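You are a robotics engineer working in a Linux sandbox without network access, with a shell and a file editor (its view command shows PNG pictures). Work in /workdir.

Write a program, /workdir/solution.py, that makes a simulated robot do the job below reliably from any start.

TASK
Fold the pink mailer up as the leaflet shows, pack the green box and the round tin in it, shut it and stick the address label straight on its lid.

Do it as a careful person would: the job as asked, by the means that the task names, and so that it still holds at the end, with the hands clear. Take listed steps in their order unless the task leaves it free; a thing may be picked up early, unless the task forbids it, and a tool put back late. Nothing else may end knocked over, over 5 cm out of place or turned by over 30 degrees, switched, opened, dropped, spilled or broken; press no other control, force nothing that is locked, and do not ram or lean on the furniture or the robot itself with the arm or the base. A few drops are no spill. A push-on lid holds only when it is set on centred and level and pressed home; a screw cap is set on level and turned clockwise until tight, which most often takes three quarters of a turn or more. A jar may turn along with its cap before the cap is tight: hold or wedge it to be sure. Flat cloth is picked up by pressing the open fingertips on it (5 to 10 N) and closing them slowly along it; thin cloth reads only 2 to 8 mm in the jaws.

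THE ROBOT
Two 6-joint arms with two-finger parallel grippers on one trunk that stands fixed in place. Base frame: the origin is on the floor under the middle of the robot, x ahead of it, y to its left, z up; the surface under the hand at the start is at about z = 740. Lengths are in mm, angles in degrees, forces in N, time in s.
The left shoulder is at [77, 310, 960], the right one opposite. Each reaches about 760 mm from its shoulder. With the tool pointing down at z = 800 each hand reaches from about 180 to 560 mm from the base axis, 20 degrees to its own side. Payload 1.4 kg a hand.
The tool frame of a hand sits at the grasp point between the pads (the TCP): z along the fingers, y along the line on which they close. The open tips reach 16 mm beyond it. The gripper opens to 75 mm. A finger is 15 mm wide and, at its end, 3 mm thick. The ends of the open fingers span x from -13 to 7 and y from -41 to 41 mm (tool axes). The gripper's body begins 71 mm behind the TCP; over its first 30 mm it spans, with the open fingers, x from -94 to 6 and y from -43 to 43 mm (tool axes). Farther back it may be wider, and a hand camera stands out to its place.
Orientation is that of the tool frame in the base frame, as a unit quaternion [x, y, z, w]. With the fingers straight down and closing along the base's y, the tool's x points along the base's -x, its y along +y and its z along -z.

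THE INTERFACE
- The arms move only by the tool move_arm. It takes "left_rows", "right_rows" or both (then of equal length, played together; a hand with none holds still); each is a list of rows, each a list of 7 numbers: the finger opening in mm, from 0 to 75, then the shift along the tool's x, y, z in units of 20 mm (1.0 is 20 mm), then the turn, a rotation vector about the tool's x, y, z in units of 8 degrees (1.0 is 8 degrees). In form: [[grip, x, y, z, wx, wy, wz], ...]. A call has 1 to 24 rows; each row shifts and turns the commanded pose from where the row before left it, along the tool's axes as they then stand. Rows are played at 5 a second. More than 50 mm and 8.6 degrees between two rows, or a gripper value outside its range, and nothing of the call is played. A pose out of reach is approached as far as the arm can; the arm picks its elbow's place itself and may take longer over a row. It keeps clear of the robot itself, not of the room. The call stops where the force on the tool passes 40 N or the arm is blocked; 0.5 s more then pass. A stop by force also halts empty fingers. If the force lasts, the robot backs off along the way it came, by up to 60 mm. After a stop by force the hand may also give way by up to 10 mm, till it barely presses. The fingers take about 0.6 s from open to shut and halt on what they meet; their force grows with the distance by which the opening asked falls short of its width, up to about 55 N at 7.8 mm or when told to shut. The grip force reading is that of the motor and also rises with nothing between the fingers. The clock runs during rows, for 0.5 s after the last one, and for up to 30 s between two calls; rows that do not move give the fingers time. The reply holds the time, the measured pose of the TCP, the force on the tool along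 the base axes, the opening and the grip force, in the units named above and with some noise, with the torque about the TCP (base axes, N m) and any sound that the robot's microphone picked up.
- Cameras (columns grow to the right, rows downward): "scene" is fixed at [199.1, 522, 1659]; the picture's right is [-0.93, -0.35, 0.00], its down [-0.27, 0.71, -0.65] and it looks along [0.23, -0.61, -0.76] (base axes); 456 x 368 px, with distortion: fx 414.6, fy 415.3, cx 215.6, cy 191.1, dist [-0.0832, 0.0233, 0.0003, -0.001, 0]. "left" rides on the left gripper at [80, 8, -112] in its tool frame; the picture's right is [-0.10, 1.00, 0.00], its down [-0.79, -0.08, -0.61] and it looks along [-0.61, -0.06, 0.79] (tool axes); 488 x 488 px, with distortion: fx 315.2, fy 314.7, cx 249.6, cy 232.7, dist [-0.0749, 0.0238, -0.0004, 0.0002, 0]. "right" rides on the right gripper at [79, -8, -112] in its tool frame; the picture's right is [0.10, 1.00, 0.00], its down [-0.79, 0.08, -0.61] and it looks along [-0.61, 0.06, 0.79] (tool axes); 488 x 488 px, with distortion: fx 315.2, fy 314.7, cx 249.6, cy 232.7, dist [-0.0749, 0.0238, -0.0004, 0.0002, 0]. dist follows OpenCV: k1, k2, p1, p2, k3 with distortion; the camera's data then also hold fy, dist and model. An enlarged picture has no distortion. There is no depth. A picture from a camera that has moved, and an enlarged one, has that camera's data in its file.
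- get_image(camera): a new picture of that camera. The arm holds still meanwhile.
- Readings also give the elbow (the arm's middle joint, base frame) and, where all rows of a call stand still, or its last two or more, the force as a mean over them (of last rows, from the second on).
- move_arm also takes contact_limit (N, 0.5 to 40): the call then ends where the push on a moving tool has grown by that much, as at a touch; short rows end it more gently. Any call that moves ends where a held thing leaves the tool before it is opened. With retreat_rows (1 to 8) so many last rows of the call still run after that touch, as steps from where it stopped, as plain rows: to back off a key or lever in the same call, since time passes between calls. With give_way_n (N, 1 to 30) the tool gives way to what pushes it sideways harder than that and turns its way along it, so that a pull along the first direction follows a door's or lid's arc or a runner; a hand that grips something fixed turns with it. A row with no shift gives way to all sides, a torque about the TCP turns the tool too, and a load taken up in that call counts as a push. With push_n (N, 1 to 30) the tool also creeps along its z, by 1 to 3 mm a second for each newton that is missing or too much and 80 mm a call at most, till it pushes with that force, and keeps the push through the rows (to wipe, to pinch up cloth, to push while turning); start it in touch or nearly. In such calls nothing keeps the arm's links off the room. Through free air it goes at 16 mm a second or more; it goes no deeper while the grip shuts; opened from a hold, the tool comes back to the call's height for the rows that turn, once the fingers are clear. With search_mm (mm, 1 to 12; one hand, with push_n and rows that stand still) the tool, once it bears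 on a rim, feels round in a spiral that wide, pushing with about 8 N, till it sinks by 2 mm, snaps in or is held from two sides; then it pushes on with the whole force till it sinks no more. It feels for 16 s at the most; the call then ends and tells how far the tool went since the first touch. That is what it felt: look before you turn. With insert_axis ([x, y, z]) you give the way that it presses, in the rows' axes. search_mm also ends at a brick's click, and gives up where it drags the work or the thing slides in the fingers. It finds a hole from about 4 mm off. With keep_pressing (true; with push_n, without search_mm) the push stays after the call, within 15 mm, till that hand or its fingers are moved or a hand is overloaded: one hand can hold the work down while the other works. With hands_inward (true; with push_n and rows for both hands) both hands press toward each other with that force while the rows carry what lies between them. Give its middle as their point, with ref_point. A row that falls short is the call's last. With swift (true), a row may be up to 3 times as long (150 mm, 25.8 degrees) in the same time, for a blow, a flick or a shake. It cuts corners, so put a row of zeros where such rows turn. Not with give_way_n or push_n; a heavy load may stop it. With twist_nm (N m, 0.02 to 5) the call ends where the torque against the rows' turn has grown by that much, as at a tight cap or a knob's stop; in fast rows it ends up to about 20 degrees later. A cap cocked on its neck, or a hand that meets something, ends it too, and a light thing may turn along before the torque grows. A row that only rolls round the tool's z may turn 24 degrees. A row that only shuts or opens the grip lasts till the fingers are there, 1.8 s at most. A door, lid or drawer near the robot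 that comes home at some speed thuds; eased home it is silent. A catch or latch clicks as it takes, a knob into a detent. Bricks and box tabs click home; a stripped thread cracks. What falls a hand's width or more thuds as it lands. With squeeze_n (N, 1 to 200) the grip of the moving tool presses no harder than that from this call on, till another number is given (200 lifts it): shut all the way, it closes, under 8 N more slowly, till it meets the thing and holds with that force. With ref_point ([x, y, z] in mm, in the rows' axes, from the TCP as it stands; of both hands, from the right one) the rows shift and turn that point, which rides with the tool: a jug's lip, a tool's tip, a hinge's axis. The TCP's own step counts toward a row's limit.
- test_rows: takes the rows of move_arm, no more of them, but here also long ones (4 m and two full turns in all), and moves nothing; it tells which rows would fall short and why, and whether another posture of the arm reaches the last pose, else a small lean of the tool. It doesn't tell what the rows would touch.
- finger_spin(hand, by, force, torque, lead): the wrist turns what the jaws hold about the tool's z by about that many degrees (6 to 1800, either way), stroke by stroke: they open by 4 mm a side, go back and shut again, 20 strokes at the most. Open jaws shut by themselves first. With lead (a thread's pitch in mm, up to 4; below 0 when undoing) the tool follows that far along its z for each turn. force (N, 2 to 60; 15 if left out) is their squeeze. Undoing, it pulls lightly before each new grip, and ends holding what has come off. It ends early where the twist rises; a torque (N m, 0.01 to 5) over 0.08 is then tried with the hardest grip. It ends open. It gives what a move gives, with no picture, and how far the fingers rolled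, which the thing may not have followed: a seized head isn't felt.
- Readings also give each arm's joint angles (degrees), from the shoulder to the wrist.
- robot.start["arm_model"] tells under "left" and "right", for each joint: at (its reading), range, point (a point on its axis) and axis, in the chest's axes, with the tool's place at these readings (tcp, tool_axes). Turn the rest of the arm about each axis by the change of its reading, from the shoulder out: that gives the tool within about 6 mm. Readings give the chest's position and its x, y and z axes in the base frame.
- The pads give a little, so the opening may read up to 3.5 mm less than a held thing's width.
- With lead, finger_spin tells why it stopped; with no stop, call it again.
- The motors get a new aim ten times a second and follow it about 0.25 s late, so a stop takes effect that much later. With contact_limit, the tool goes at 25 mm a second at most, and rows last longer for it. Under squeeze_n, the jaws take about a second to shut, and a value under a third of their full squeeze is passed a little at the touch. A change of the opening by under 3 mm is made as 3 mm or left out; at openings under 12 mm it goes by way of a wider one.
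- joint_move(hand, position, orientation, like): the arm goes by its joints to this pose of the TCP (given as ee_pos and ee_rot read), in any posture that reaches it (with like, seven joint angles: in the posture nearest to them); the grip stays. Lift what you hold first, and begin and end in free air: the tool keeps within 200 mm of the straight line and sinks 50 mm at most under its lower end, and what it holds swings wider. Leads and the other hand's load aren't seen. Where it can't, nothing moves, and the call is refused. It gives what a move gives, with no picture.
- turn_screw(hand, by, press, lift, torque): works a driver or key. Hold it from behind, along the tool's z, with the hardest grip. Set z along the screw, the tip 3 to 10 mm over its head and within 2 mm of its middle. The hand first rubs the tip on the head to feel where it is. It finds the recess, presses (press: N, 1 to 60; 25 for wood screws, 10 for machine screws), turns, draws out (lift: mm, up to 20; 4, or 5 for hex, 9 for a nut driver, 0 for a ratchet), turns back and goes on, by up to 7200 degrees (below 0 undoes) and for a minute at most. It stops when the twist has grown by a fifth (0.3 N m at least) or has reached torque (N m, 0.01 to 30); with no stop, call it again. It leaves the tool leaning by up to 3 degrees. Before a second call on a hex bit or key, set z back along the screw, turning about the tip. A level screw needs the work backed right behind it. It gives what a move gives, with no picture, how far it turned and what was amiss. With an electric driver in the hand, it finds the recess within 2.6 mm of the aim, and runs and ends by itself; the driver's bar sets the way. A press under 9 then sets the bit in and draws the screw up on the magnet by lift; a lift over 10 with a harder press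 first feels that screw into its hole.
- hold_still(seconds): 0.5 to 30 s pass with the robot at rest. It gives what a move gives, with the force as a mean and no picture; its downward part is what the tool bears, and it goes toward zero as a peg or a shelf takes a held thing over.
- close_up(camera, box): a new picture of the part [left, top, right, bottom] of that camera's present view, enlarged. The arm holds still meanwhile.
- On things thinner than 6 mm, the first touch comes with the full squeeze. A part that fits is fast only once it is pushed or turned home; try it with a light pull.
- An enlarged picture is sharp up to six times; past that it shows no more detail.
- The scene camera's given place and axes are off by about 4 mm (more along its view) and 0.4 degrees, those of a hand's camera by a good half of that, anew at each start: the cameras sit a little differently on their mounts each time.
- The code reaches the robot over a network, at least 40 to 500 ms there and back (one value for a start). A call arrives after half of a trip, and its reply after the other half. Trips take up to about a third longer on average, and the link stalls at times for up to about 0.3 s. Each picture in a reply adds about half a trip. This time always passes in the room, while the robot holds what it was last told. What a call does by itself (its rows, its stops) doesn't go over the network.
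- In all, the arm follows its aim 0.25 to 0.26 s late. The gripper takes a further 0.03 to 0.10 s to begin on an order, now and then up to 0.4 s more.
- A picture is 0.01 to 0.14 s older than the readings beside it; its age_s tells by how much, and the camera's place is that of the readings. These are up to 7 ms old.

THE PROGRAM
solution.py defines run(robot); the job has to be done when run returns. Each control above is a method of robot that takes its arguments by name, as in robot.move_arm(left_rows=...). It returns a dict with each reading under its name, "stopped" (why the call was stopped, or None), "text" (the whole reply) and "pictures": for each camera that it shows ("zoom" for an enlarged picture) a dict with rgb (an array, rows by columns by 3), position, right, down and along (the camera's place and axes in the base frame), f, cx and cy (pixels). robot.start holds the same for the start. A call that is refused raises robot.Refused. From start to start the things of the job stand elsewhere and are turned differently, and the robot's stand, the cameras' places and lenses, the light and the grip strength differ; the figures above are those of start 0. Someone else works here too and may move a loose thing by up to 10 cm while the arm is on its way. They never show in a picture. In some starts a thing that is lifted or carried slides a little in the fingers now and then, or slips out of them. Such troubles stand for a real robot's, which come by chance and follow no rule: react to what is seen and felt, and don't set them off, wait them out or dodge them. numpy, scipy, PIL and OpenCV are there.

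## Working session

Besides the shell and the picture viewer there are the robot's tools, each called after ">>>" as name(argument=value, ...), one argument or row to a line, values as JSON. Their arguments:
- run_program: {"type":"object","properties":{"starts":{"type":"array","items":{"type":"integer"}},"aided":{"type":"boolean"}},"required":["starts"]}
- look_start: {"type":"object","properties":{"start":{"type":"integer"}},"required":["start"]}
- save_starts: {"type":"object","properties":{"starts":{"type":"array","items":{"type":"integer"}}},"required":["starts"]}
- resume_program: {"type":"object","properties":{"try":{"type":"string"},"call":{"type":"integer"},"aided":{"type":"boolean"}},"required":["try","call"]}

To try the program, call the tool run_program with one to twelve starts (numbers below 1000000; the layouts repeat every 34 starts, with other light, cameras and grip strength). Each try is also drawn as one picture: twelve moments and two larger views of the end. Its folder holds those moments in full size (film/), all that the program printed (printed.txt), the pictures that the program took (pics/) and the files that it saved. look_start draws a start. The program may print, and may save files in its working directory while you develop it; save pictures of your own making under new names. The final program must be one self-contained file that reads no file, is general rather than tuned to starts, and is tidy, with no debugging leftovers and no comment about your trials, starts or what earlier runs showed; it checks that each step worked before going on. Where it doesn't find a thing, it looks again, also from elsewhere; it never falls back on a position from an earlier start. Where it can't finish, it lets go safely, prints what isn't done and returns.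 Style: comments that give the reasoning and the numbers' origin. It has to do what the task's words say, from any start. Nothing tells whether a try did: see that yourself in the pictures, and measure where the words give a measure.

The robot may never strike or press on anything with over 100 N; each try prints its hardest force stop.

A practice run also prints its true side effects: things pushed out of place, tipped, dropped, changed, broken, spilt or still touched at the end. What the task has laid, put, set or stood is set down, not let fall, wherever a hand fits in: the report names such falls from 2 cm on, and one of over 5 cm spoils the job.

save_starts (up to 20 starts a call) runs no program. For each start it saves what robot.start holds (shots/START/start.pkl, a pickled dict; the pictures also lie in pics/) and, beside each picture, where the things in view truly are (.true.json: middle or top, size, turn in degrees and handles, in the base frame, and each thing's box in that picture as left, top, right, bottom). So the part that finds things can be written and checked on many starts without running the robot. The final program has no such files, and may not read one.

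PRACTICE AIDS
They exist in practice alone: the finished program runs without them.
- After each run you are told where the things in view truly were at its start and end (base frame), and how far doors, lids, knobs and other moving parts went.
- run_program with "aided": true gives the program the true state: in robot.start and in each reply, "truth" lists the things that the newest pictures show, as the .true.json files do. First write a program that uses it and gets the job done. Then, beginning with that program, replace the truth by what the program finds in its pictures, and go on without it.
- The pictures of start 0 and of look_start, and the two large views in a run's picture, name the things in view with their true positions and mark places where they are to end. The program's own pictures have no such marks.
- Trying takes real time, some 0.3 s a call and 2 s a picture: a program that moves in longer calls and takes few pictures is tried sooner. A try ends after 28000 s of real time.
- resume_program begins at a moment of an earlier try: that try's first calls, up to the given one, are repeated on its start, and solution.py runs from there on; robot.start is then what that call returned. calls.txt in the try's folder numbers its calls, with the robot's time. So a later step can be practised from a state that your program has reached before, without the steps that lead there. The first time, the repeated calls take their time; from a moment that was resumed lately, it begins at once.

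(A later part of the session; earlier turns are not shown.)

```bash
cd /workdir; sed -n 1,420p src/k_job.py
```

```text
# ---------------------------------------------------------------------------- the job

def overbent(back):
    return on_lid(back, 0, press=4, bend=np.interp(back, [70, 140], [180, 340]))


def at_ease(angle):
    """The lid held at this angle with its own crease giving 20 degrees: then nothing pushes the base along."""
    return on_lid(angle - 20, 0, angle)


def back_needs(side, back):
    down, leaning = pinch(20, 3)
    holds = [on_base("back", 18)] + ([down.off(0, 0, 45), down, leaning[-1]] if back < 10 else [])
    work = [under_lid(max(back, 12), 0, 142, 14), under_lid(max(back, 12)), under_lid(max(back, 45)), on_lid(79, 0, 85)]
    return [(OTHER[side], at) for at in holds] + [(side, at) for at in work]


def overbend_needs(side, angle):
    return [(OTHER[side], on_base("lid", 14))] + [(side, at) for at in (at_ease(angle), overbent(100), overbent(140))]


def pressing_front(force):
    at = before_front(136, 0)
    return touch(at.tip - at.grip / 2 * at.R[:, 1], at.R, at.grip, -1, force * along(-65))


def front_needs(side):
    holds = [on_lid(62, 0).off(0, 0, 36), on_lid(62, 0), on_base("front", 22)]
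    work = [before_front(30, 0).off(-28, 0, 0, out=out) for out in (50, 0)] + [before_front(90, 5), pressing_front(14)]
    return [(OTHER[side], at) for at in holds] + [(side, at) for at in work]


EARS = {"back ear": 155, "front ear": 140}  # the front ears are bent somewhat already, by the front wall's overbending


def ear_needs(side, mailer):
    work = [at for ear, most in EARS.items() for at in way_behind(ear, mailer, 0)[1:] + [behind_flap(ear, mailer, most, 2)]]
    return [(OTHER[side], on_front(0, 5))] + [(side, at) for at in work]


ROLLED = {"outer": 90, "top": 82, "inner": 97, "back ear": 89, "front ear": 89, "front": 88, "back": 89}
UNDER_FLAP = under_side(11, 121, 24, 48, 56, pitch=15)


def beside_lid(back, lid):
    """The way in from the side to the leaning lid."""
    astride = on_lid(back, 60, lid).but(R=held(90, 45, -2)).off(8, 0, 0)
    return [astride.off(0, 80, 25), astride]


def side_needs(side, first):
    work = [UNDER_FLAP.off(0, 38, 4), UNDER_FLAP, on_side(28, 70, 0, 4), on_side(90, 0, 0, -3, 21), ROLL_UP[1], ROLL_UP[-1], ROLL_IN[3], on_roll(21, 0, 12)]
    holds = beside_lid(68, 68) + [on_lid(back, 0, press=7) for back in (80, 92)]
    holds, work = (holds, work) if first else ([], work + [before_wing(-28), before_wing(50)])
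    return [(OTHER[side], at) for at in holds + [on_front(0, 5)]] + [(side, at) for at in work]


def in_box(name, z, grip, pitch):
    """The green box goes in across the middle and is pushed back; the tin goes in before it."""
    return At((2, 0, z), held(90, pitch, 6), grip) if name == "green box" else At((-18, 0, z), held(180, pitch), grip)


def pack_needs():
    return [("left", in_box(name, z, 60, pitch)) for name, pitch in zip(LOOSE, (0, 20)) for z in (5, 100)]


def on_top(u, v, z=0.0, press=0.0, grip=26):
    return At((u, v, LID_TOP + z), held(90, 6), grip, (0, 0, -press))


def over_lid(depth, z, grip, lean=60):
    """The hand that holds the label; where the label first touches, it slides some 6 mm on."""
    return at_label(depth - 5, LID_TOP + z, grip, lean)


LID_TOP = 58.5
TUCK_PITCH = {"left": 30, "right": 15}  # the left hand only holds the tuck, and reaches farther when tipped


def shut_needs():
    wings = way_behind("wing", None, 0)[1:] + [behind_flap("wing", None, 152, 3)]
    right = [on_tuck(74, 0, 6, 1), SHUTTING[0][-1], SHUTTING[2][-1], SHUTTING[-1][-1], over_lid(12, 3, 0), over_lid(-24, 16, 12)]
    both = [(side, at) for side in SIDES for at in wings + [on_tuck(0, 0, 6, pitch=TUCK_PITCH[side])]]
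    return both + [("right", at) for at in right] + [("left", on_top(18, 0, press=8))]


class Job(Planner):
    TRIES = 4

    def __init__(self, robot):
        super().__init__(robot)
        self.holds = dict.fromkeys(SIDES)
        self.worked, self.locked = set(), set()  # creases bent since the last look, and those that can move no more
        self.packed, self.pressed, self.view = set(), False, None

    def at(self, side, at):
        return at.into(side, self.mailer.origin, self.mailer.yaw)

    def move(self, side, way, speed=120, **options):
        """Plays a way that is given for the left hand in the mailer's axes."""
        self.go(side, [self.at(side, at) for at in way], speed, **options)

    def reach(self, side, way, speed=120, **options):
        """Like move, but from wherever the hand is."""
        self.travel(side, self.at(side, way[0]))
        self.move(side, way[1:], speed, **options)

    def fold(self, side, name):
        return self.mailer.folds[name if name in PANELS else f"{side} {name}"]

    def expect(self, side, folds, locked=False):
        folds = {name if name in PANELS else f"{side} {name}": angle for name, angle in folds.items()}
        self.mailer = self.mailer.folded(folds)
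        (self.locked if locked else self.worked).update(folds)

    def measure(self, views):
        """A crease that no hand has worked on needs stronger evidence for a change than one just bent."""
        fixed = self.locked | {"base"} | ({"front"} & set(self.holds.values()))
        gains = {name: 6 if name in self.worked else 20 for name in PANELS if name not in fixed}
        hanging = "lid" in self.holds.values() and self.mailer.folds["back"] < 82
        return recognise(views, self.mailer, 6 if hanging else 0.5, gains)

    def look(self, side, az=125):
        """Finds the mailer and its folds anew; if the picture does not bear them out, also from elsewhere."""
        views = []
        for az, pitch, distance in ((az, 15, 400), (az + (45 if az < 140 else -45), 8, 440), (110, 25, 480)):
            self.face(side, self.mailer.at(20, 0, 30), az, pitch, distance=distance)
            views.append(self.hands.view(side))
            state = self.measure(views)
            if state.support > 0.65:
                break
        if state.support < 0.4:
            raise Failed("the mailer cannot be made out")
        self.mailer, self.worked, self.view = state.placed(*state.place), set(), views[-1]
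        # Someone may have moved a loose thing, or the mailer may have pushed it.
        masks = colour_masks(self.view, self.table[side])
        for name in set(LOOSE) & set(self.bench.blocks):
            block = spot(self.view, masks, name)
            if block and block.misfit < 1.5 and 15 < norm(block.centre - self.bench.blocks[name].centre) < 130:
                self.bench.note(name, block)
        return self.view

    # ------------------------------------------------------------------------ holding

    def grasp(self, side, squeeze=200):
        """Shuts the jaws, which takes its time under a limited squeeze. Gives the width of what they hold."""
        for _ in range(4):
            self.go(side, [self.hands.goal[side].but(grip=0)] * 4, squeeze_n=squeeze)
            if self.hands.reply[side + "_grip_force"] > min(squeeze / 2, 20) or self.hands.width(side) < 0.5:
                break
        return self.hands.width(side)

    def let_go(self, side):
        if self.holds[side]:
            here = self.hands.goal[side]
            wide = here.grip if here.grip > 20 else 36
            leaving = [here.off(0, 0, 10, out=20, grip=wide), here.off(0, 0, 15, out=80, grip=wide)]
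            if self.holds[side] == "tuck":
                leaving = [here.off(*self.mailer.R @ [0, 62 * SIGN[side], 18], grip=wide)]
            self.go(side, [here.off(), here.off(grip=wide)] + leaving, squeeze_n=200)
            self.holds[side] = None

    def hold_base(self, side, at):
        self.let_go(side)
        self.reach(side, [at.off(0, 0, 25, out=50), at.off(0, 0, 14)])
        self.holds[side] = "base"
        self.move(side, [at.off(0, 0, -1), at], 40)

    def hold_front(self, side):
        if self.holds[side] != "front":
            self.let_go(side)
            angle = min(self.fold(side, "front"), 90) - 2
            self.reach(side, [on_front(30, 0, angle).off(out=75), on_front(30, 0, angle)])
            self.holds[side] = "front"
            self.move(side, [on_front(20, 0, angle), on_front(0, 0, angle), on_front(0, 5), on_front(0, 5)], squeeze_n=200)
            self.expect(side, {"front": 88})
            if not 0.8 < self.hands.width(side) < 5:
                raise Failed("the front wall is not in the jaws")

    def hold_lid(self, side):
        """Takes the lid from the side, and draws it to 80 degrees."""
        self.let_go(side)
        back = min(self.fold(side, "back"), 84)
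        self.reach(side, beside_lid(back, back + self.fold(side, "lid")))
        self.holds[side] = "lid"
        self.move(side, [on_lid(back / 2 + 40, 30).but(R=held(90, 45, -8))] + [on_lid(80, 0)] * 2, squeeze_n=200)
        if not 0.8 < self.hands.width(side) < 5:
            raise Failed("the lid is not in the jaws")

    def hold_tuck(self, side):
        if self.holds[side] != "tuck":
            self.let_go(side)
            holding = on_tuck(0, 0, 6, pitch=TUCK_PITCH[side])
            astride = At((self.mailer.spot("tuck", 251, 26) - self.mailer.origin) @ self.mailer.R, holding.R, 40)
            self.reach(side, [astride.off(0, 62, 14), astride])
            self.holds[side] = "tuck"
            self.move(side, [astride.but(grip=0)] * 3 + [holding], squeeze_n=200)
            self.expect(side, {"lid": 90 - self.fold(side, "back"), "tuck": 0})
            if not 0.8 < self.hands.width(side) < 5:
                raise Failed("the tuck flap is not in the jaws")

    def stand_by(self, side):
        """Takes a hand out of the other one's way."""
        self.let_go(side)
        if SIGN[side] * (self.hands.goal[side].tip - self.mailer.origin) @ self.mailer.R[:, 1] < 190:
            self.face(side, self.mailer.at(0, SIGN[side] * 160, 0), 120, 15)

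    # ------------------------------------------------------------------------ making room

    def find(self, name):
        """Looks at a thing from near by, and all round the bench if it is not where it was seen last."""
        side, last = "right" if name == "label" else "left", self.bench.blocks.get(name)
        targets = [(vec(x, SIGN[side] * y, TABLE), 170) for x, y in ((470, 260), (600, 200), (330, 300), (560, 380), (450, 100), (380, 450))]
        targets = ([(last.centre, 170), (last.centre, 100)] if last else []) + targets
        for _ in range(12):
            if not targets:
                break
            target, az = targets.pop(0)
            self.face(side, target, az, 12, distance=330)
            view = self.hands.view(side)
            block = spot(view, colour_masks(view, self.table[side]), name)
            if block and (block.misfit < 1.5 or last and norm(block.centre - last.centre) < 130):
                self.bench.note(name, block)
                if norm(block.centre - target) < 40:
                    return block
                targets.insert(0, (block.centre, az))
        raise Failed(f"the {name} is nowhere to be seen")

    def slide(self, name, room):
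        if any(self.holds.values()):
            self.recover()
        self.stand_by("right")
        block = self.find(name)
        at, shift = self.best_slide(name, room)
        self.travel("left", at.off(0, 0, 40))
        self.go("left", [at.off(0, 0, 10)])
        self.go("left", [at.off(), at], 40)
        # The soft arm trails by about a centimetre under the thing's friction.
        shift = shift + 8 * unit(shift)
        self.go("left", [at.but(tip=at.tip + shift)], 70)
        here = self.hands.pose("left")[0]
        self.go("left", [at.but(tip=here).off(0, 0, 8), at.but(tip=here).off(0, 0, 50)])
        block.centre[:2] = here[:2]
        return self.find(name)

    def choose(self, options, first=None, favourite=None):
        """Of several ways to do a piece of work, {hand: needs}, the best one and the place for it;
        `first` tells what each needs where the mailer is now. Loose things in the way are slid aside."""
        def best(skip):
            plans = [(side, *self.best_place(needs, skip)) for side, needs in options.items()]
            return min([(cost + self.cost_here(first[side] if first else [], skip) + 20 * (favourite == OTHER[side]), side, place)
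                        for side, place, cost in plans])

        for _ in range(3):
            cost, side, place = best(())
            if cost < 40:
                break
            freed, other, there = best(LOOSE)
            if freed > cost - 25:
                break
            room = self.room(there, options[other])
            self.slide(min((name for name in LOOSE if name in self.bench.blocks), key=lambda name: self.bench.blocks[name].gap(room)), room)
        return side, place

    def lay_out(self):
        """Gives the hand that is to lift the lid. If neither can where the blank lies, it is dragged.
        The fingertips slip on it a little, so that may take several goes."""
        for _ in range(4):
            options = {side: back_needs(side, self.fold(side, "back")) for side in SIDES}
            cost, side = min((self.cost_here(needs), side) for side, needs in options.items())
            if cost < 45:
                break
            hold = on_base("back", 10)
            side, place = self.choose(options, {side: [(OTHER[side], hold)] for side in SIDES})
            if norm(place - self.mailer.place) > 1:
                holder = OTHER[side]
                self.stand_by(side)
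                self.hold_base(holder, hold)
                start, goal = self.at(holder, hold), hold.into(holder, *level(place))
                drag = 2 * unit(goal.tip - start.tip)
                self.go(holder, [start.but(push=start.push + drag)])
                self.haul(holder, goal.but(push=goal.push + drag), 60, 5)
                self.mailer = self.mailer.placed(*(0.85 * place + 0.15 * self.mailer.place))
                self.let_go(holder)
                self.look(holder)
        return side

    def shift(self, side, hold, place):
        """Moves the mailer, which the hand holds in this way, just clear of the table. Tells whether it did."""
        if norm(place - self.mailer.place) < 1:
            return False
        self.move(side, [hold.off(0, 0, 2)])
        self.mailer = self.mailer.placed(*place)
        self.move(side, [hold.off(0, 0, 2)] * 3, 80)
        return True

    def carry(self, side, needs):
        """The hand takes the front wall, and carries the mailer to where the work can be done."""
        other, taking = OTHER[side], [on_front(30).off(out=75), on_front(0)]
        cost = {hand: self.cost_here([(hand, at) for at in taking], LOOSE) for hand in SIDES}
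        # If the mailer lies badly for this hand, the other one brings it.
        helpers = [other] if self.holds[side] != "front" and cost[side] > cost[other] + 150 else []
        place = self.choose({side: needs + [(hand, on_front(0)) for hand in helpers]})[1]
        for hand in helpers + [side]:
            self.stand_by(OTHER[hand])
            self.hold_front(hand)
            if self.shift(hand, on_front(0), place):
                self.move(hand, [on_front(0, 5)])

    # ------------------------------------------------------------------------ folding

    def pinch_up(self, side):
        """The bite holds only if the outer fingertip stands right on the table, so the hand's tilt is varied."""
        for tilt in (1.2, 0, 2.5, -1, 4):
            down, leaning = pinch(20, tilt)
            self.reach(side, [down.off(0, 0, 45), down.off(0, 0, 28)], squeeze_n=200)
            self.move(side, [down.off(0, 0, 14)], 40)
            self.holds[side] = "edge"
            self.move(side, [down.off(0, 0, 2), down], 40)
            self.move(side, [down.but(grip=grip) for grip in (68, 62, 62)])
            self.move(side, leaning, 40)
            self.peek()
            if self.hands.reply[side + "_grip_force"] > 2:
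                return
            self.let_go(side)
            self.look(side, 110)
        raise Failed("the blank's edge slips out of the jaws")

    def lift_lid(self, side, angle):
        """One hand gets a finger under the lid, raises it to this angle, and takes hold of it."""
        holder, start = OTHER[side], min(max(self.fold(side, "back"), 12), angle - 12)
        beside = under_lid(start, 0, 142, 14)
        self.reach(side, [beside.off(0, 10, 50), beside])
        if self.fold(side, "back") < 10:
            self.pinch_up(holder)
        self.holds[side] = "lid"
        self.move(side, [beside, under_lid(start, 0, 100, 12), under_lid(start, 0, 60, 8)], 80)
        if self.holds[holder]:
            self.go(holder, [self.hands.goal[holder].but(grip=66)] * 2)
        self.hold_base(holder, on_base("back", 18))
        self.peek()
        self.move(side, [under_lid(back) for back in np.r_[np.arange(start, angle - 9, 4), angle - 8]], 60)
        self.peek()
        holding = on_lid(angle - 6, 0, angle, bend=150)
        self.move(side, [holding.off(-10, 0, 0, grip=20)] + [holding] * 3, 60)
        if not 0.8 < self.hands.width(side) < 5:
            raise Failed("the lid is not in the jaws")

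    def raise_back(self):
        side = self.lay_out()
        holder = OTHER[side]
        self.let_go(holder)
        self.look(holder, 110)
        # The lower the lid is taken, the farther it stays from the holder's wrist.
        angle = next((angle for angle in (70, 78) if self.cost_here([(side, on_lid(angle - 6, 0, angle)), (side, at_ease(angle))]) < 35), 85)
        self.lift_lid(side, angle)
        self.move(side, [at_ease(angle)], 60)
        self.expect(side, {"back": angle - 20, "lid": 20})
        self.stand_by(holder)
        # Where this hand has no room to bend the wall over, the other one takes the lid from it.
        taking = beside_lid(angle - 20, angle) + [at_ease(angle).but(grip=30)] + [at_ease(angle)] * 3
        handing = [(side, at_ease(angle))] + [(holder, at) for at in taking[:2]]
        bender, place = self.choose({side: overbend_needs(side, angle), holder: handing + overbend_needs(holder, angle)}, favourite=side)
        if not self.holds[side]:
            return
        if self.shift(side, at_ease(angle).off(0, 0, 3), place):
            self.look(holder)
        if bender != side:
            self.holds[bender] = "lid"
            self.reach(bender, taking, 80)
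            if not 0.8 < self.hands.width(bender) < 5:
                raise Failed("the lid is not in the jaws")
            self.stand_by(side)
            side, holder = bender, side
        self.peek()
        self.hold_base(holder, on_base("lid", 14))
        self.move(side, [overbent(back) for back in np.r_[np.arange(angle, 135, 10), 140]], 80)
        self.hands.wait(12)
        self.peek()
        resting = on_lid(76, 0, max(angle, 78))
        self.move(side, [on_lid(back, 0, press=2, bend=4 * (back - 70)) for back in (125, 110, 95)] + [resting], 80)
        self.move(side, [resting.but(grip=50)] * 2 + [resting.off(0, 80, 25, grip=50)])
        self.holds[side] = None
        self.let_go(holder)
        self.expect(side, {"back": 72, "lid": 0})
        self.look(side, 110)

    def raise_front(self):
        back, lid, front = (self.mailer.folds[name] for name in ("back", "lid", "front"))
        side, place = self.choose({side: front_needs(side) for side in SIDES},
                                  {side: [(OTHER[side], at) for at in beside_lid(back, back + lid)] for side in SIDES})
        holder, start = OTHER[side], max(front, 30)
        self.stand_by(side)
        self.hold_lid(holder)
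        # Hanging by its lid, the mailer sags till the back crease is at 72 degrees or less. Held 3 degrees
        # nose up and lifted, it lets a finger in under the front wall.
        hang = min(back - 4, 72) - 3
        level_hold = on_lid(hang + 2, 0, hang + lid)
        lifted = level_hold.off(0, 0, max(41 - 57.5 * sind(front), 3))
        self.move(holder, [on_lid(82, 0).off(0, 0, 15)], 80)
        self.mailer = self.mailer.placed(*place)
        self.move(holder, [lifted] * 2, 80)
        self.peek()
        under = before_front(start, 0, 1).off(np.interp(start, [30, 55], [4, 0]), 0, 3)
        clear = under.off(-np.interp(start, [30, 55], [32, 7]), 0, 2)
        self.reach(side, [clear.off(out=50), clear, under], 80)
        self.holds[side] = "edge"
        self.move(holder, [level_hold, level_hold.but(grip=50)], 60)
        self.peek()
        self.mailer = self.mailer.placed(*self.mailer.at(7, 0, 0)[:2], self.mailer.yaw)  # it slides a little down the finger
        self.hold_base(holder, on_base("front", 22))
        self.peek()

        def against(angle):
            return before_front(angle, np.interp(angle, [30, 50, 90, 135], [2.5, 4, 5, 6]))

        self.move(side, [against(angle) for angle in np.arange(start, 134, 5)] + [against(136)], 60)
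```

```bash
cd /workdir; sed -n 420,760p src/k_job.py
```

```text
        self.move(side, [against(angle) for angle in np.arange(start, 134, 5)] + [against(136)], 60)
        self.peek()
        # At 135 degrees the wall jams, with its ears on the side flaps. 14 N give some 7 degrees more;
        # much more than that would bend the ears back.
        self.move(side, [pressing_front(14 if front < 70 else 20)] * 2)
        self.hands.wait(10)
        self.peek()
        leaving = [before_front(angle, 0) for angle in (95, 80, 70)]
        self.move(side, [against(angle) for angle in (136, 125, 110)] + leaving + [leaving[-1].off(0, 0, 50)], 60)
        self.holds[side] = None
        self.expect(side, {"front": 85})
        self.let_go(holder)
        self.look(side, 150)

    def sweep(self, side, flap, most, force, seconds):
        """Sweeps an ear or a wing inward with the shut fingers."""
        start = self.fold(side, flap)
        way = way_behind(flap, self.mailer, start)
        self.reach(side, way[:2])
        self.holds[side] = "edge"
        self.move(side, way[2:], 70)
        angles = [start + 2] + [angle for angle in np.linspace(15, most, 9) if angle > start + 6]
        self.move(side, [behind_flap(flap, self.mailer, angle, np.interp(angle - start, [0, 30, 135], [0.5, 0.8 * force, force])) for angle in angles], 60)
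        self.hands.wait(seconds)
        leaving = [behind_flap(flap, self.mailer, angle) for angle in (120, 100, 80, 65)]
        self.move(side, leaving + [leaving[-1].off(0, 45, 25), leaving[-1].off(0, 60, 35 if flap == "wing" else 75)], 80)
        self.holds[side] = None
        self.expect(side, {flap: 85})

    def fold_ears(self, side):
        self.carry(OTHER[side], ear_needs(side, self.mailer))
        self.look(side)
        for ear, most in EARS.items():
            # An ear that stands out by over 10 degrees would jam the side wall.
            for more in (0, 8):
                if self.fold(side, ear) < 80:
                    self.sweep(side, ear, most + more, 2, 6)
                    self.look(side)

    def clear_wing(self, side):
        """Once the back wall is held upright, the rising side flap would catch on the wing's edge.
        Pushing the wing back leaves it and the lid a centimetre farther off."""
        self.reach(side, [before_wing(-28).off(out=80), before_wing(-28), before_wing(0), before_wing(50, 2.5)], 80)
        self.hands.wait(3)
        self.move(side, [before_wing(-5), before_wing(-10).off(out=80)], 80)
        self.expect(side, {"lid": -5, "wing": -10})

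    def bend_side(self, side):
        """Lifts the side flap and bends the two creases of the wall's top."""
        holder = OTHER[side]
        self.carry(holder, side_needs(side, not self.locked))
        if self.locked:
            self.clear_wing(side)
        self.look(side, 160)
        if self.fold(side, "outer") < 25:
            # With the mailer lifted, a finger fits under the flap.
            held_down = self.hands.goal[holder]
            self.reach(side, [UNDER_FLAP.off(0, 38, 74), UNDER_FLAP.off(0, 38, 4)])
            self.go(holder, [held_down.off(0, 0, 33)])
            self.holds[side] = "edge"
            self.move(side, [UNDER_FLAP], 60)
            self.go(holder, [held_down.off(), held_down], 50)
            self.move(side, [under_side(outer, 121, 24, 46, 44, 1.5) for outer in (20, 32, 44)] + [under_side(45, WALL, -4, 45, 40, 1.5)], 80)
            outer = 45
        else:
            outer = min(self.fold(side, "outer"), 70)
            self.reach(side, [on_side(outer, 0, 44).off(out=85), on_side(outer, 0, 36)], 80)
            self.holds[side] = "edge"
        self.move(side, [on_side(outer, 0, 14, -1)])
        if not 0.8 < self.grasp(side, 30) < 5:
            raise Failed("the side flap is not in the jaws")
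        self.move(side, [on_side(38, 30, 0, 3), on_side(28, 70, 0, 4), on_side(50, 40, 0, -1), on_side(70, 20, 0, -2, 21), on_side(90, 0, 0, -3, 21)], 70)
        self.move(side, [on_side(70, 15, 0), on_side(50, 28, 0), on_side(50, 28, 30), on_side(50, 28, 30).off(out=75)], squeeze_n=200)
        self.holds[side] = None
        self.expect(side, {"outer": 46, "top": 30})
        self.look(side, 160)

    def astray(self, side):
        return norm(self.hands.pose(side)[0] - self.hands.goal[side].tip) > 13

    def roll_side(self, side):
        holder, first = OTHER[side], not self.locked
        self.carry(holder, side_needs(side, first))
        if first:
            self.let_go(holder)
            self.look(holder)
            self.hold_lid(holder)
            self.move(holder, [on_lid(80, 0, press=7)], 50)
            self.expect(side, {"back": 78, "lid": 2})
        elif self.fold(side, "lid") + self.fold(side, "wing") > -4:
            self.clear_wing(side)
        self.look(side, 160)
        self.reach(side, ROLL_UP, 80)
        self.holds[side], self.hands.heard = "wall", ""
        # A hand that stays well off its way has caught on something, and going on would only crumple the wall.
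        latched, leaving = False, [at.off() for at in ROLL_UP[-2::-1]]
        if not self.astray(side):
            # The back ear goes into the wall only with the back wall upright; the first wall then keeps it so.
            if first:
                self.move(holder, [on_lid(92, 0, press=7)], 50)
            self.move(side, ROLL_IN[:4], 50)
            leaving = [ROLL_IN[1], ROLL_IN[0].off(0, 0, 50)]
        if not self.astray(side):
            self.move(side, ROLL_IN[4:] + [on_roll(16, 0)] * 2, squeeze_n=50)
            latched, leaving = self.seat_tabs(side), [on_roll(21, 26), on_roll(90, 26).off(-6, 0, 0)]
        self.move(side, leaving, squeeze_n=200)
        self.holds[side] = None
        if latched:
            self.expect(side, ROLLED, locked=True)
        else:
            self.expect(side, {"outer": 50, "top": 50, "inner": 35, "wing": self.fold(side, "wing")})
        self.let_go(holder)
        self.look(side, 160)

    def seat_tabs(self, side):
        """A light grip slides down both walls, which are 9.4 mm thick together, and takes the inner
        one's tabs home. Tells whether they clicked."""
        for grip in (8.0, 7.2, 8.8):
            self.move(side, [on_roll(18, 22), on_roll(28, 22)], squeeze_n=200)
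            self.move(side, [on_roll(28, opening) for opening in (17, 13, grip, grip)])
            for at in (on_roll(21, grip, 13), on_roll(21, grip, 22), on_roll(16, 14, 5)):
                if "click" not in self.hands.heard:
                    self.move(side, [at] * 2, 30)
            if "click" in self.hands.heard:
                return True
        return False

    # ------------------------------------------------------------------------ packing and shutting

    def bring(self, needs):
        """Carries the made-up mailer to where the work can be done, unless it stands there."""
        if norm(self.best_place(needs)[0] - self.mailer.place) > 1:
            self.carry("right", needs)
        self.stand_by("right")

    def inside(self, name):
        """Looks whether a thing lies in the mailer: a third of its top must show over the base.
        The tin's bright lid mirrors the pink walls, so it is told by brightness."""
        view = self.look("left", 100)
        pixels = view.project(grid(np.arange(-46, 47, 2), np.arange(-70, 59, 2), [20]) @ self.mailer.R.T + self.mailer.origin)
        green = pick(colour_masks(view, self.table["left"])["green box"], pixels) > 0
        light = pick(view.rgb[..., 1], pixels)
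        shown = green if name == "green box" else light > 1.4 * np.median(light[~green])
        return 4 * shown.sum() > np.prod(THINGS[name][0][:2]) / 3

    def gone(self, block):
        """A last look before the fingers go down: does bare table show where the thing was?"""
        view = self.hands.view("left")
        top = block.centre + (grid([-0.3, 0, 0.3], [-0.25, 0, 0.25], [0.5]) * block.size) @ rz(block.yaw).T
        return pick(colour_masks(view, self.table["left"])["bare"], view.project(top)).mean() > 0.3

    def pick_up(self, name):
        """Gives the pitch with which the hand holds the thing."""
        block = self.find(name)
        for _ in range(2):
            if self.best_grip(name)[2] > 45:
                block = self.slide(name, self.outline(self.mailer.place))
        grip, pitch, _ = self.best_grip(name)
        self.travel("left", grip.off(0, 0, 70))
        if self.gone(block):
            raise Failed(f"the {name} has been moved")
        self.go("left", [grip.off(0, 0, 26), grip], 80)
        self.holds["left"] = name
        if not 36 < self.grasp("left", 15) < 47:
            raise Failed(f"the {name} is not in the jaws")
        self.go("left", [grip.off(0, 0, 70, grip=0)])
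        self.load["left"] = balls((np.outer([-0.5, 0, 0.5], rz(block.yaw)[:, 0]) * (block.size[0] - block.size[1]) + 5 * UP) @ grip.R + TIP * UP, 24)
        del self.bench.blocks[name]
        return pitch

    def put_in(self, name, pitch):
        self.travel("left", self.at("left", in_box(name, 100, 0, pitch)))
        if self.hands.width("left") < 36:
            raise Failed(f"the {name} slipped out")
        self.move("left", [in_box(name, 30, 0, pitch), in_box(name, 7, 0, pitch)], 80)
        self.load["left"] = np.zeros((0, 4))
        self.move("left", [in_box(name, 7, 56, pitch)] * 3 + [in_box(name, 32, 56, pitch)], squeeze_n=200)
        if name == "green box":
            stick = At((-28, 0, 10), held(90), 0)
            self.move("left", [in_box(name, 32, 0, pitch), stick.off(0, 0, 22), stick])
            self.move("left", [At((3, 0, 10), held(90, 0, 8), 0, (1.5, 0, 0))], 60)
            self.move("left", [stick.off(18, 0, 2), stick.off(18, 0, 90)])
        else:
            self.move("left", [in_box(name, 100, 56, pitch)])
        self.holds["left"] = None

    def pack(self, name):
        self.bring(pack_needs())
        if not self.inside(name):
            self.put_in(name, self.pick_up(name))
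            if not self.inside(name):
                raise Failed(f"the {name} does not show in the mailer")
        self.packed.add(name)

    def fold_wing(self, side):
        holder = OTHER[side]
        if self.holds[holder] != "tuck":
            if max(self.fold(each, "wing") for each in SIDES) < 60:
                self.bring(shut_needs())
            self.stand_by(side)
            self.look(holder)
            self.hold_tuck(holder)
        self.look(side)
        self.sweep(side, "wing", 152, 3, 4)
        self.look(side)

    def bend_tuck(self):
        self.stand_by("left")
        self.hold_tuck("right")
        self.move("right", [on_tuck(tuck, 0, 6, min(tuck / 16, 1)) for tuck in (8, 16, 30, 45, 60, 74)], 60)
        self.hands.wait(4)
        self.move("right", [on_tuck(60, 0, 3, 0.5), on_tuck(45, 0), on_tuck(45, 30), on_tuck(45, 30).off(out=40)], 80)
        self.holds["right"] = None
        self.expect("right", {"tuck": 43})
        self.look("right", 110)

    def shut(self):
        self.stand_by("left")
        lid, tuck = self.fold("right", "lid") + self.fold("right", "back") - 90, self.fold("right", "tuck")
        self.reach("right", [over_ridge(lid, tuck, 5, 60).off(0, 0, 30), over_ridge(lid, tuck, 2, 60).off(0, 0, 4)], 80)
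        self.holds["right"] = "ridge"
        for way in SHUTTING:
            self.move("right", way, 40)
        self.hands.wait(3)
        self.move("right", [SHUTTING[-1][-1].off(0, 0, z) for z in (0, 25, 70)], 60)
        self.holds["right"] = None
        self.expect("right", {"lid": 90, "tuck": 90, "left wing": 90, "right wing": 90})
        self.look("right", 110)

    def lay_label(self):
        self.stand_by("left")
        label = self.find("label")

        def at_feeder(depth, z, grip, lean):
            return at_label(depth, z, grip, lean).into("right", label.centre, label.yaw)

        # The flatter the hand lies the less it bends the label, but the nearer its wrist comes to the stand.
        lean = min((60, 52, 45, 40), key=lambda lean: self.strain("right", at_feeder(-22, 2, 30, lean), ("label", "feeder")) - lean / 2)
        self.travel("right", at_feeder(-24, 25, 30, lean))
        self.go("right", [at_feeder(-22, 2, 30, lean), at_feeder(12, 2, 30, lean)], 60)
        self.go("right", [at_feeder(12, 3, grip, lean) for grip in (15, 0, 0)], squeeze_n=200)
        self.go("right", [at_feeder(8, 25, 0, lean), at_feeder(-5, 70, 0, lean)], 50)
        self.reach("right", [over_lid(12, 85, 0), over_lid(25, 50, 0)], 50)
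        self.peek("held")
        self.move("right", [over_lid(24, 38, 0)], 50)
        self.move("right", [over_lid(17, 22, 0), over_lid(13, 8, 0), over_lid(12, 3, 0)], 40)
        # The glue holds on to the lower finger, so the other hand keeps the label down while that one leaves.
        other = self.hands.spheres("right")

        def cost(at):
            at, arm = self.at("left", at), self.hands.arm["left"]
            return self.strain("left", at) + shortfall(sphere_gap(arm_at(arm.real(arm.solve(at.tip, at.R)), at.grip), other), 35) ** 2 / 4

        press = min((on_top(14, 0, press=8).but(R=held(*pose)) for pose in grid([90, 110], [6, 25, 35], [0, -10])), key=cost)
        self.reach("left", [press.off(0, 50, 80), press.off(0, 0, 25)])
        self.move("left", [press.off(), press], 40)
        self.move("right", [over_lid(15, 8, 12)] * 3, 40)
        self.move("right", [over_lid(4, 9, 12), over_lid(-8, 10, 12), over_lid(-24, 16, 12)], 30)
        self.move("left", [press.off(), press.off(0, 0, 30), press.off(0, 90, 90)])
        self.move("right", [over_lid(-30, 45, 12, 55)])
        self.stand_by("right")
        self.look("left", 100)

    def label_on_lid(self):
        """Where the last look shows the label on the lid, as (u, v, skew); None if it does not."""
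        spots = grid(np.arange(-50, 51, 2), np.arange(-74, 75, 2), [LID_TOP])
        pixels = self.view.project(spots @ self.mailer.R.T + self.mailer.origin)
        white = (pick(~self.view.pink & ~self.view.dark, pixels) > 0).astype(np.uint8).reshape(51, -1)
        white = cv2.morphologyEx(white, cv2.MORPH_OPEN, np.ones((5, 5))).ravel() > 0
        if 4 * white.sum() > 2400:  # half of the label
            middle, _, skew = cv2.minAreaRect(spots[white, :2].astype(np.float32))
            return vec(*middle, wrap(skew, 90))

    def press_label(self):
        """Dabs the label down all over with both fingertips; rubbing would drag the light box along."""
        self.stand_by("right")
        u, v, _ = self.label_on_lid()
        self.travel("left", self.at("left", on_top(u, v, 40, grip=40)))
        dabs = grid([0, 20, -20], [0, 8, 16, -8, -16])
        self.move("left", [on_top(u + du, v + dv, z, press, 40) for dv, du in dabs for z, press in ((7, 0), (0, 0), (0, 4), (0, 4), (0, 0), (7, 0))], 80)
        self.move("left", [on_top(u, v, 70)])
        self.look("left", 100)
        self.pressed = self.label_on_lid() is not None

    # ------------------------------------------------------------------------ all of it

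    def look_round(self):
        sights = self.learn_arms()[0]
        views = [view for view, _ in sights]
        self.table = {side: table_colour([view for view in views if view.side == side]) for side in SIDES}
        for side in SIDES:
            for x, y, az, pitch in ((560, 250, 165, 22), (430, 330, 180, 5)):
                self.face(side, vec(x, SIGN[side] * y, TABLE), az, pitch, distance=400)
                views.append(self.hands.view(side))
        masks = [colour_masks(view, self.table[view.side]) for view in views]
        things = {}
        for name in THINGS:
            found = [block for block in (spot(view, mask, name) for view, mask in zip(views, masks)) if block]
            if found:
                things[name] = min(found, key=lambda block: block.misfit + block.range / 300)
        self.bench = survey(views, masks, self.mailer, things)

    def insist(self, what, done, attempt, *args):
        """Tries a step until the pictures show it done."""
        for _ in range(self.TRIES):
            if done():
                return
            try:
                attempt(*args)
            except Failed as why:
                print(f"{what}: {why}")
                self.recover()
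        if not done():
            raise Failed(what)

    def recover(self):
        for side in SIDES:
            with suppress(Failed):
                self.let_go(side)
            self.holds[side], self.load[side] = None, np.zeros((0, 4))
        self.worked = set(PANELS)
        self.stand_by("right")
        self.look("left")

    def steps(self):
        fold = self.fold
        yield "raising the back wall", lambda: fold("left", "back") > 55, self.raise_back
        yield "raising the front wall", lambda: fold("left", "front") > 78, self.raise_front
        for side in SIDES:
            yield f"folding the {side} ears in", lambda: min(fold(side, "back ear"), fold(side, "front ear")) >= 70, self.fold_ears, side
        for side in SIDES[::-1]:
            yield f"bending the {side} flap", lambda: fold(side, "outer") > 24 and fold(side, "top") + fold(side, "inner") > 12, self.bend_side, side
            yield f"rolling the {side} wall", lambda: f"{side} inner" in self.locked, self.roll_side, side
        for name in LOOSE:
            yield f"packing the {name}", lambda: name in self.packed, self.pack, name
        for side in SIDES[::-1]:
            yield f"folding the {side} wing in", lambda: fold(side, "wing") > 82, self.fold_wing, side
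        yield "bending the tuck flap", lambda: fold("right", "tuck") > 35, self.bend_tuck
        yield "shutting the lid", lambda: fold("right", "back") + fold("right", "lid") > 174, self.shut
        yield "laying the label on", lambda: self.label_on_lid() is not None, self.lay_label
        yield "pressing the label down", lambda: self.pressed, self.press_label
```

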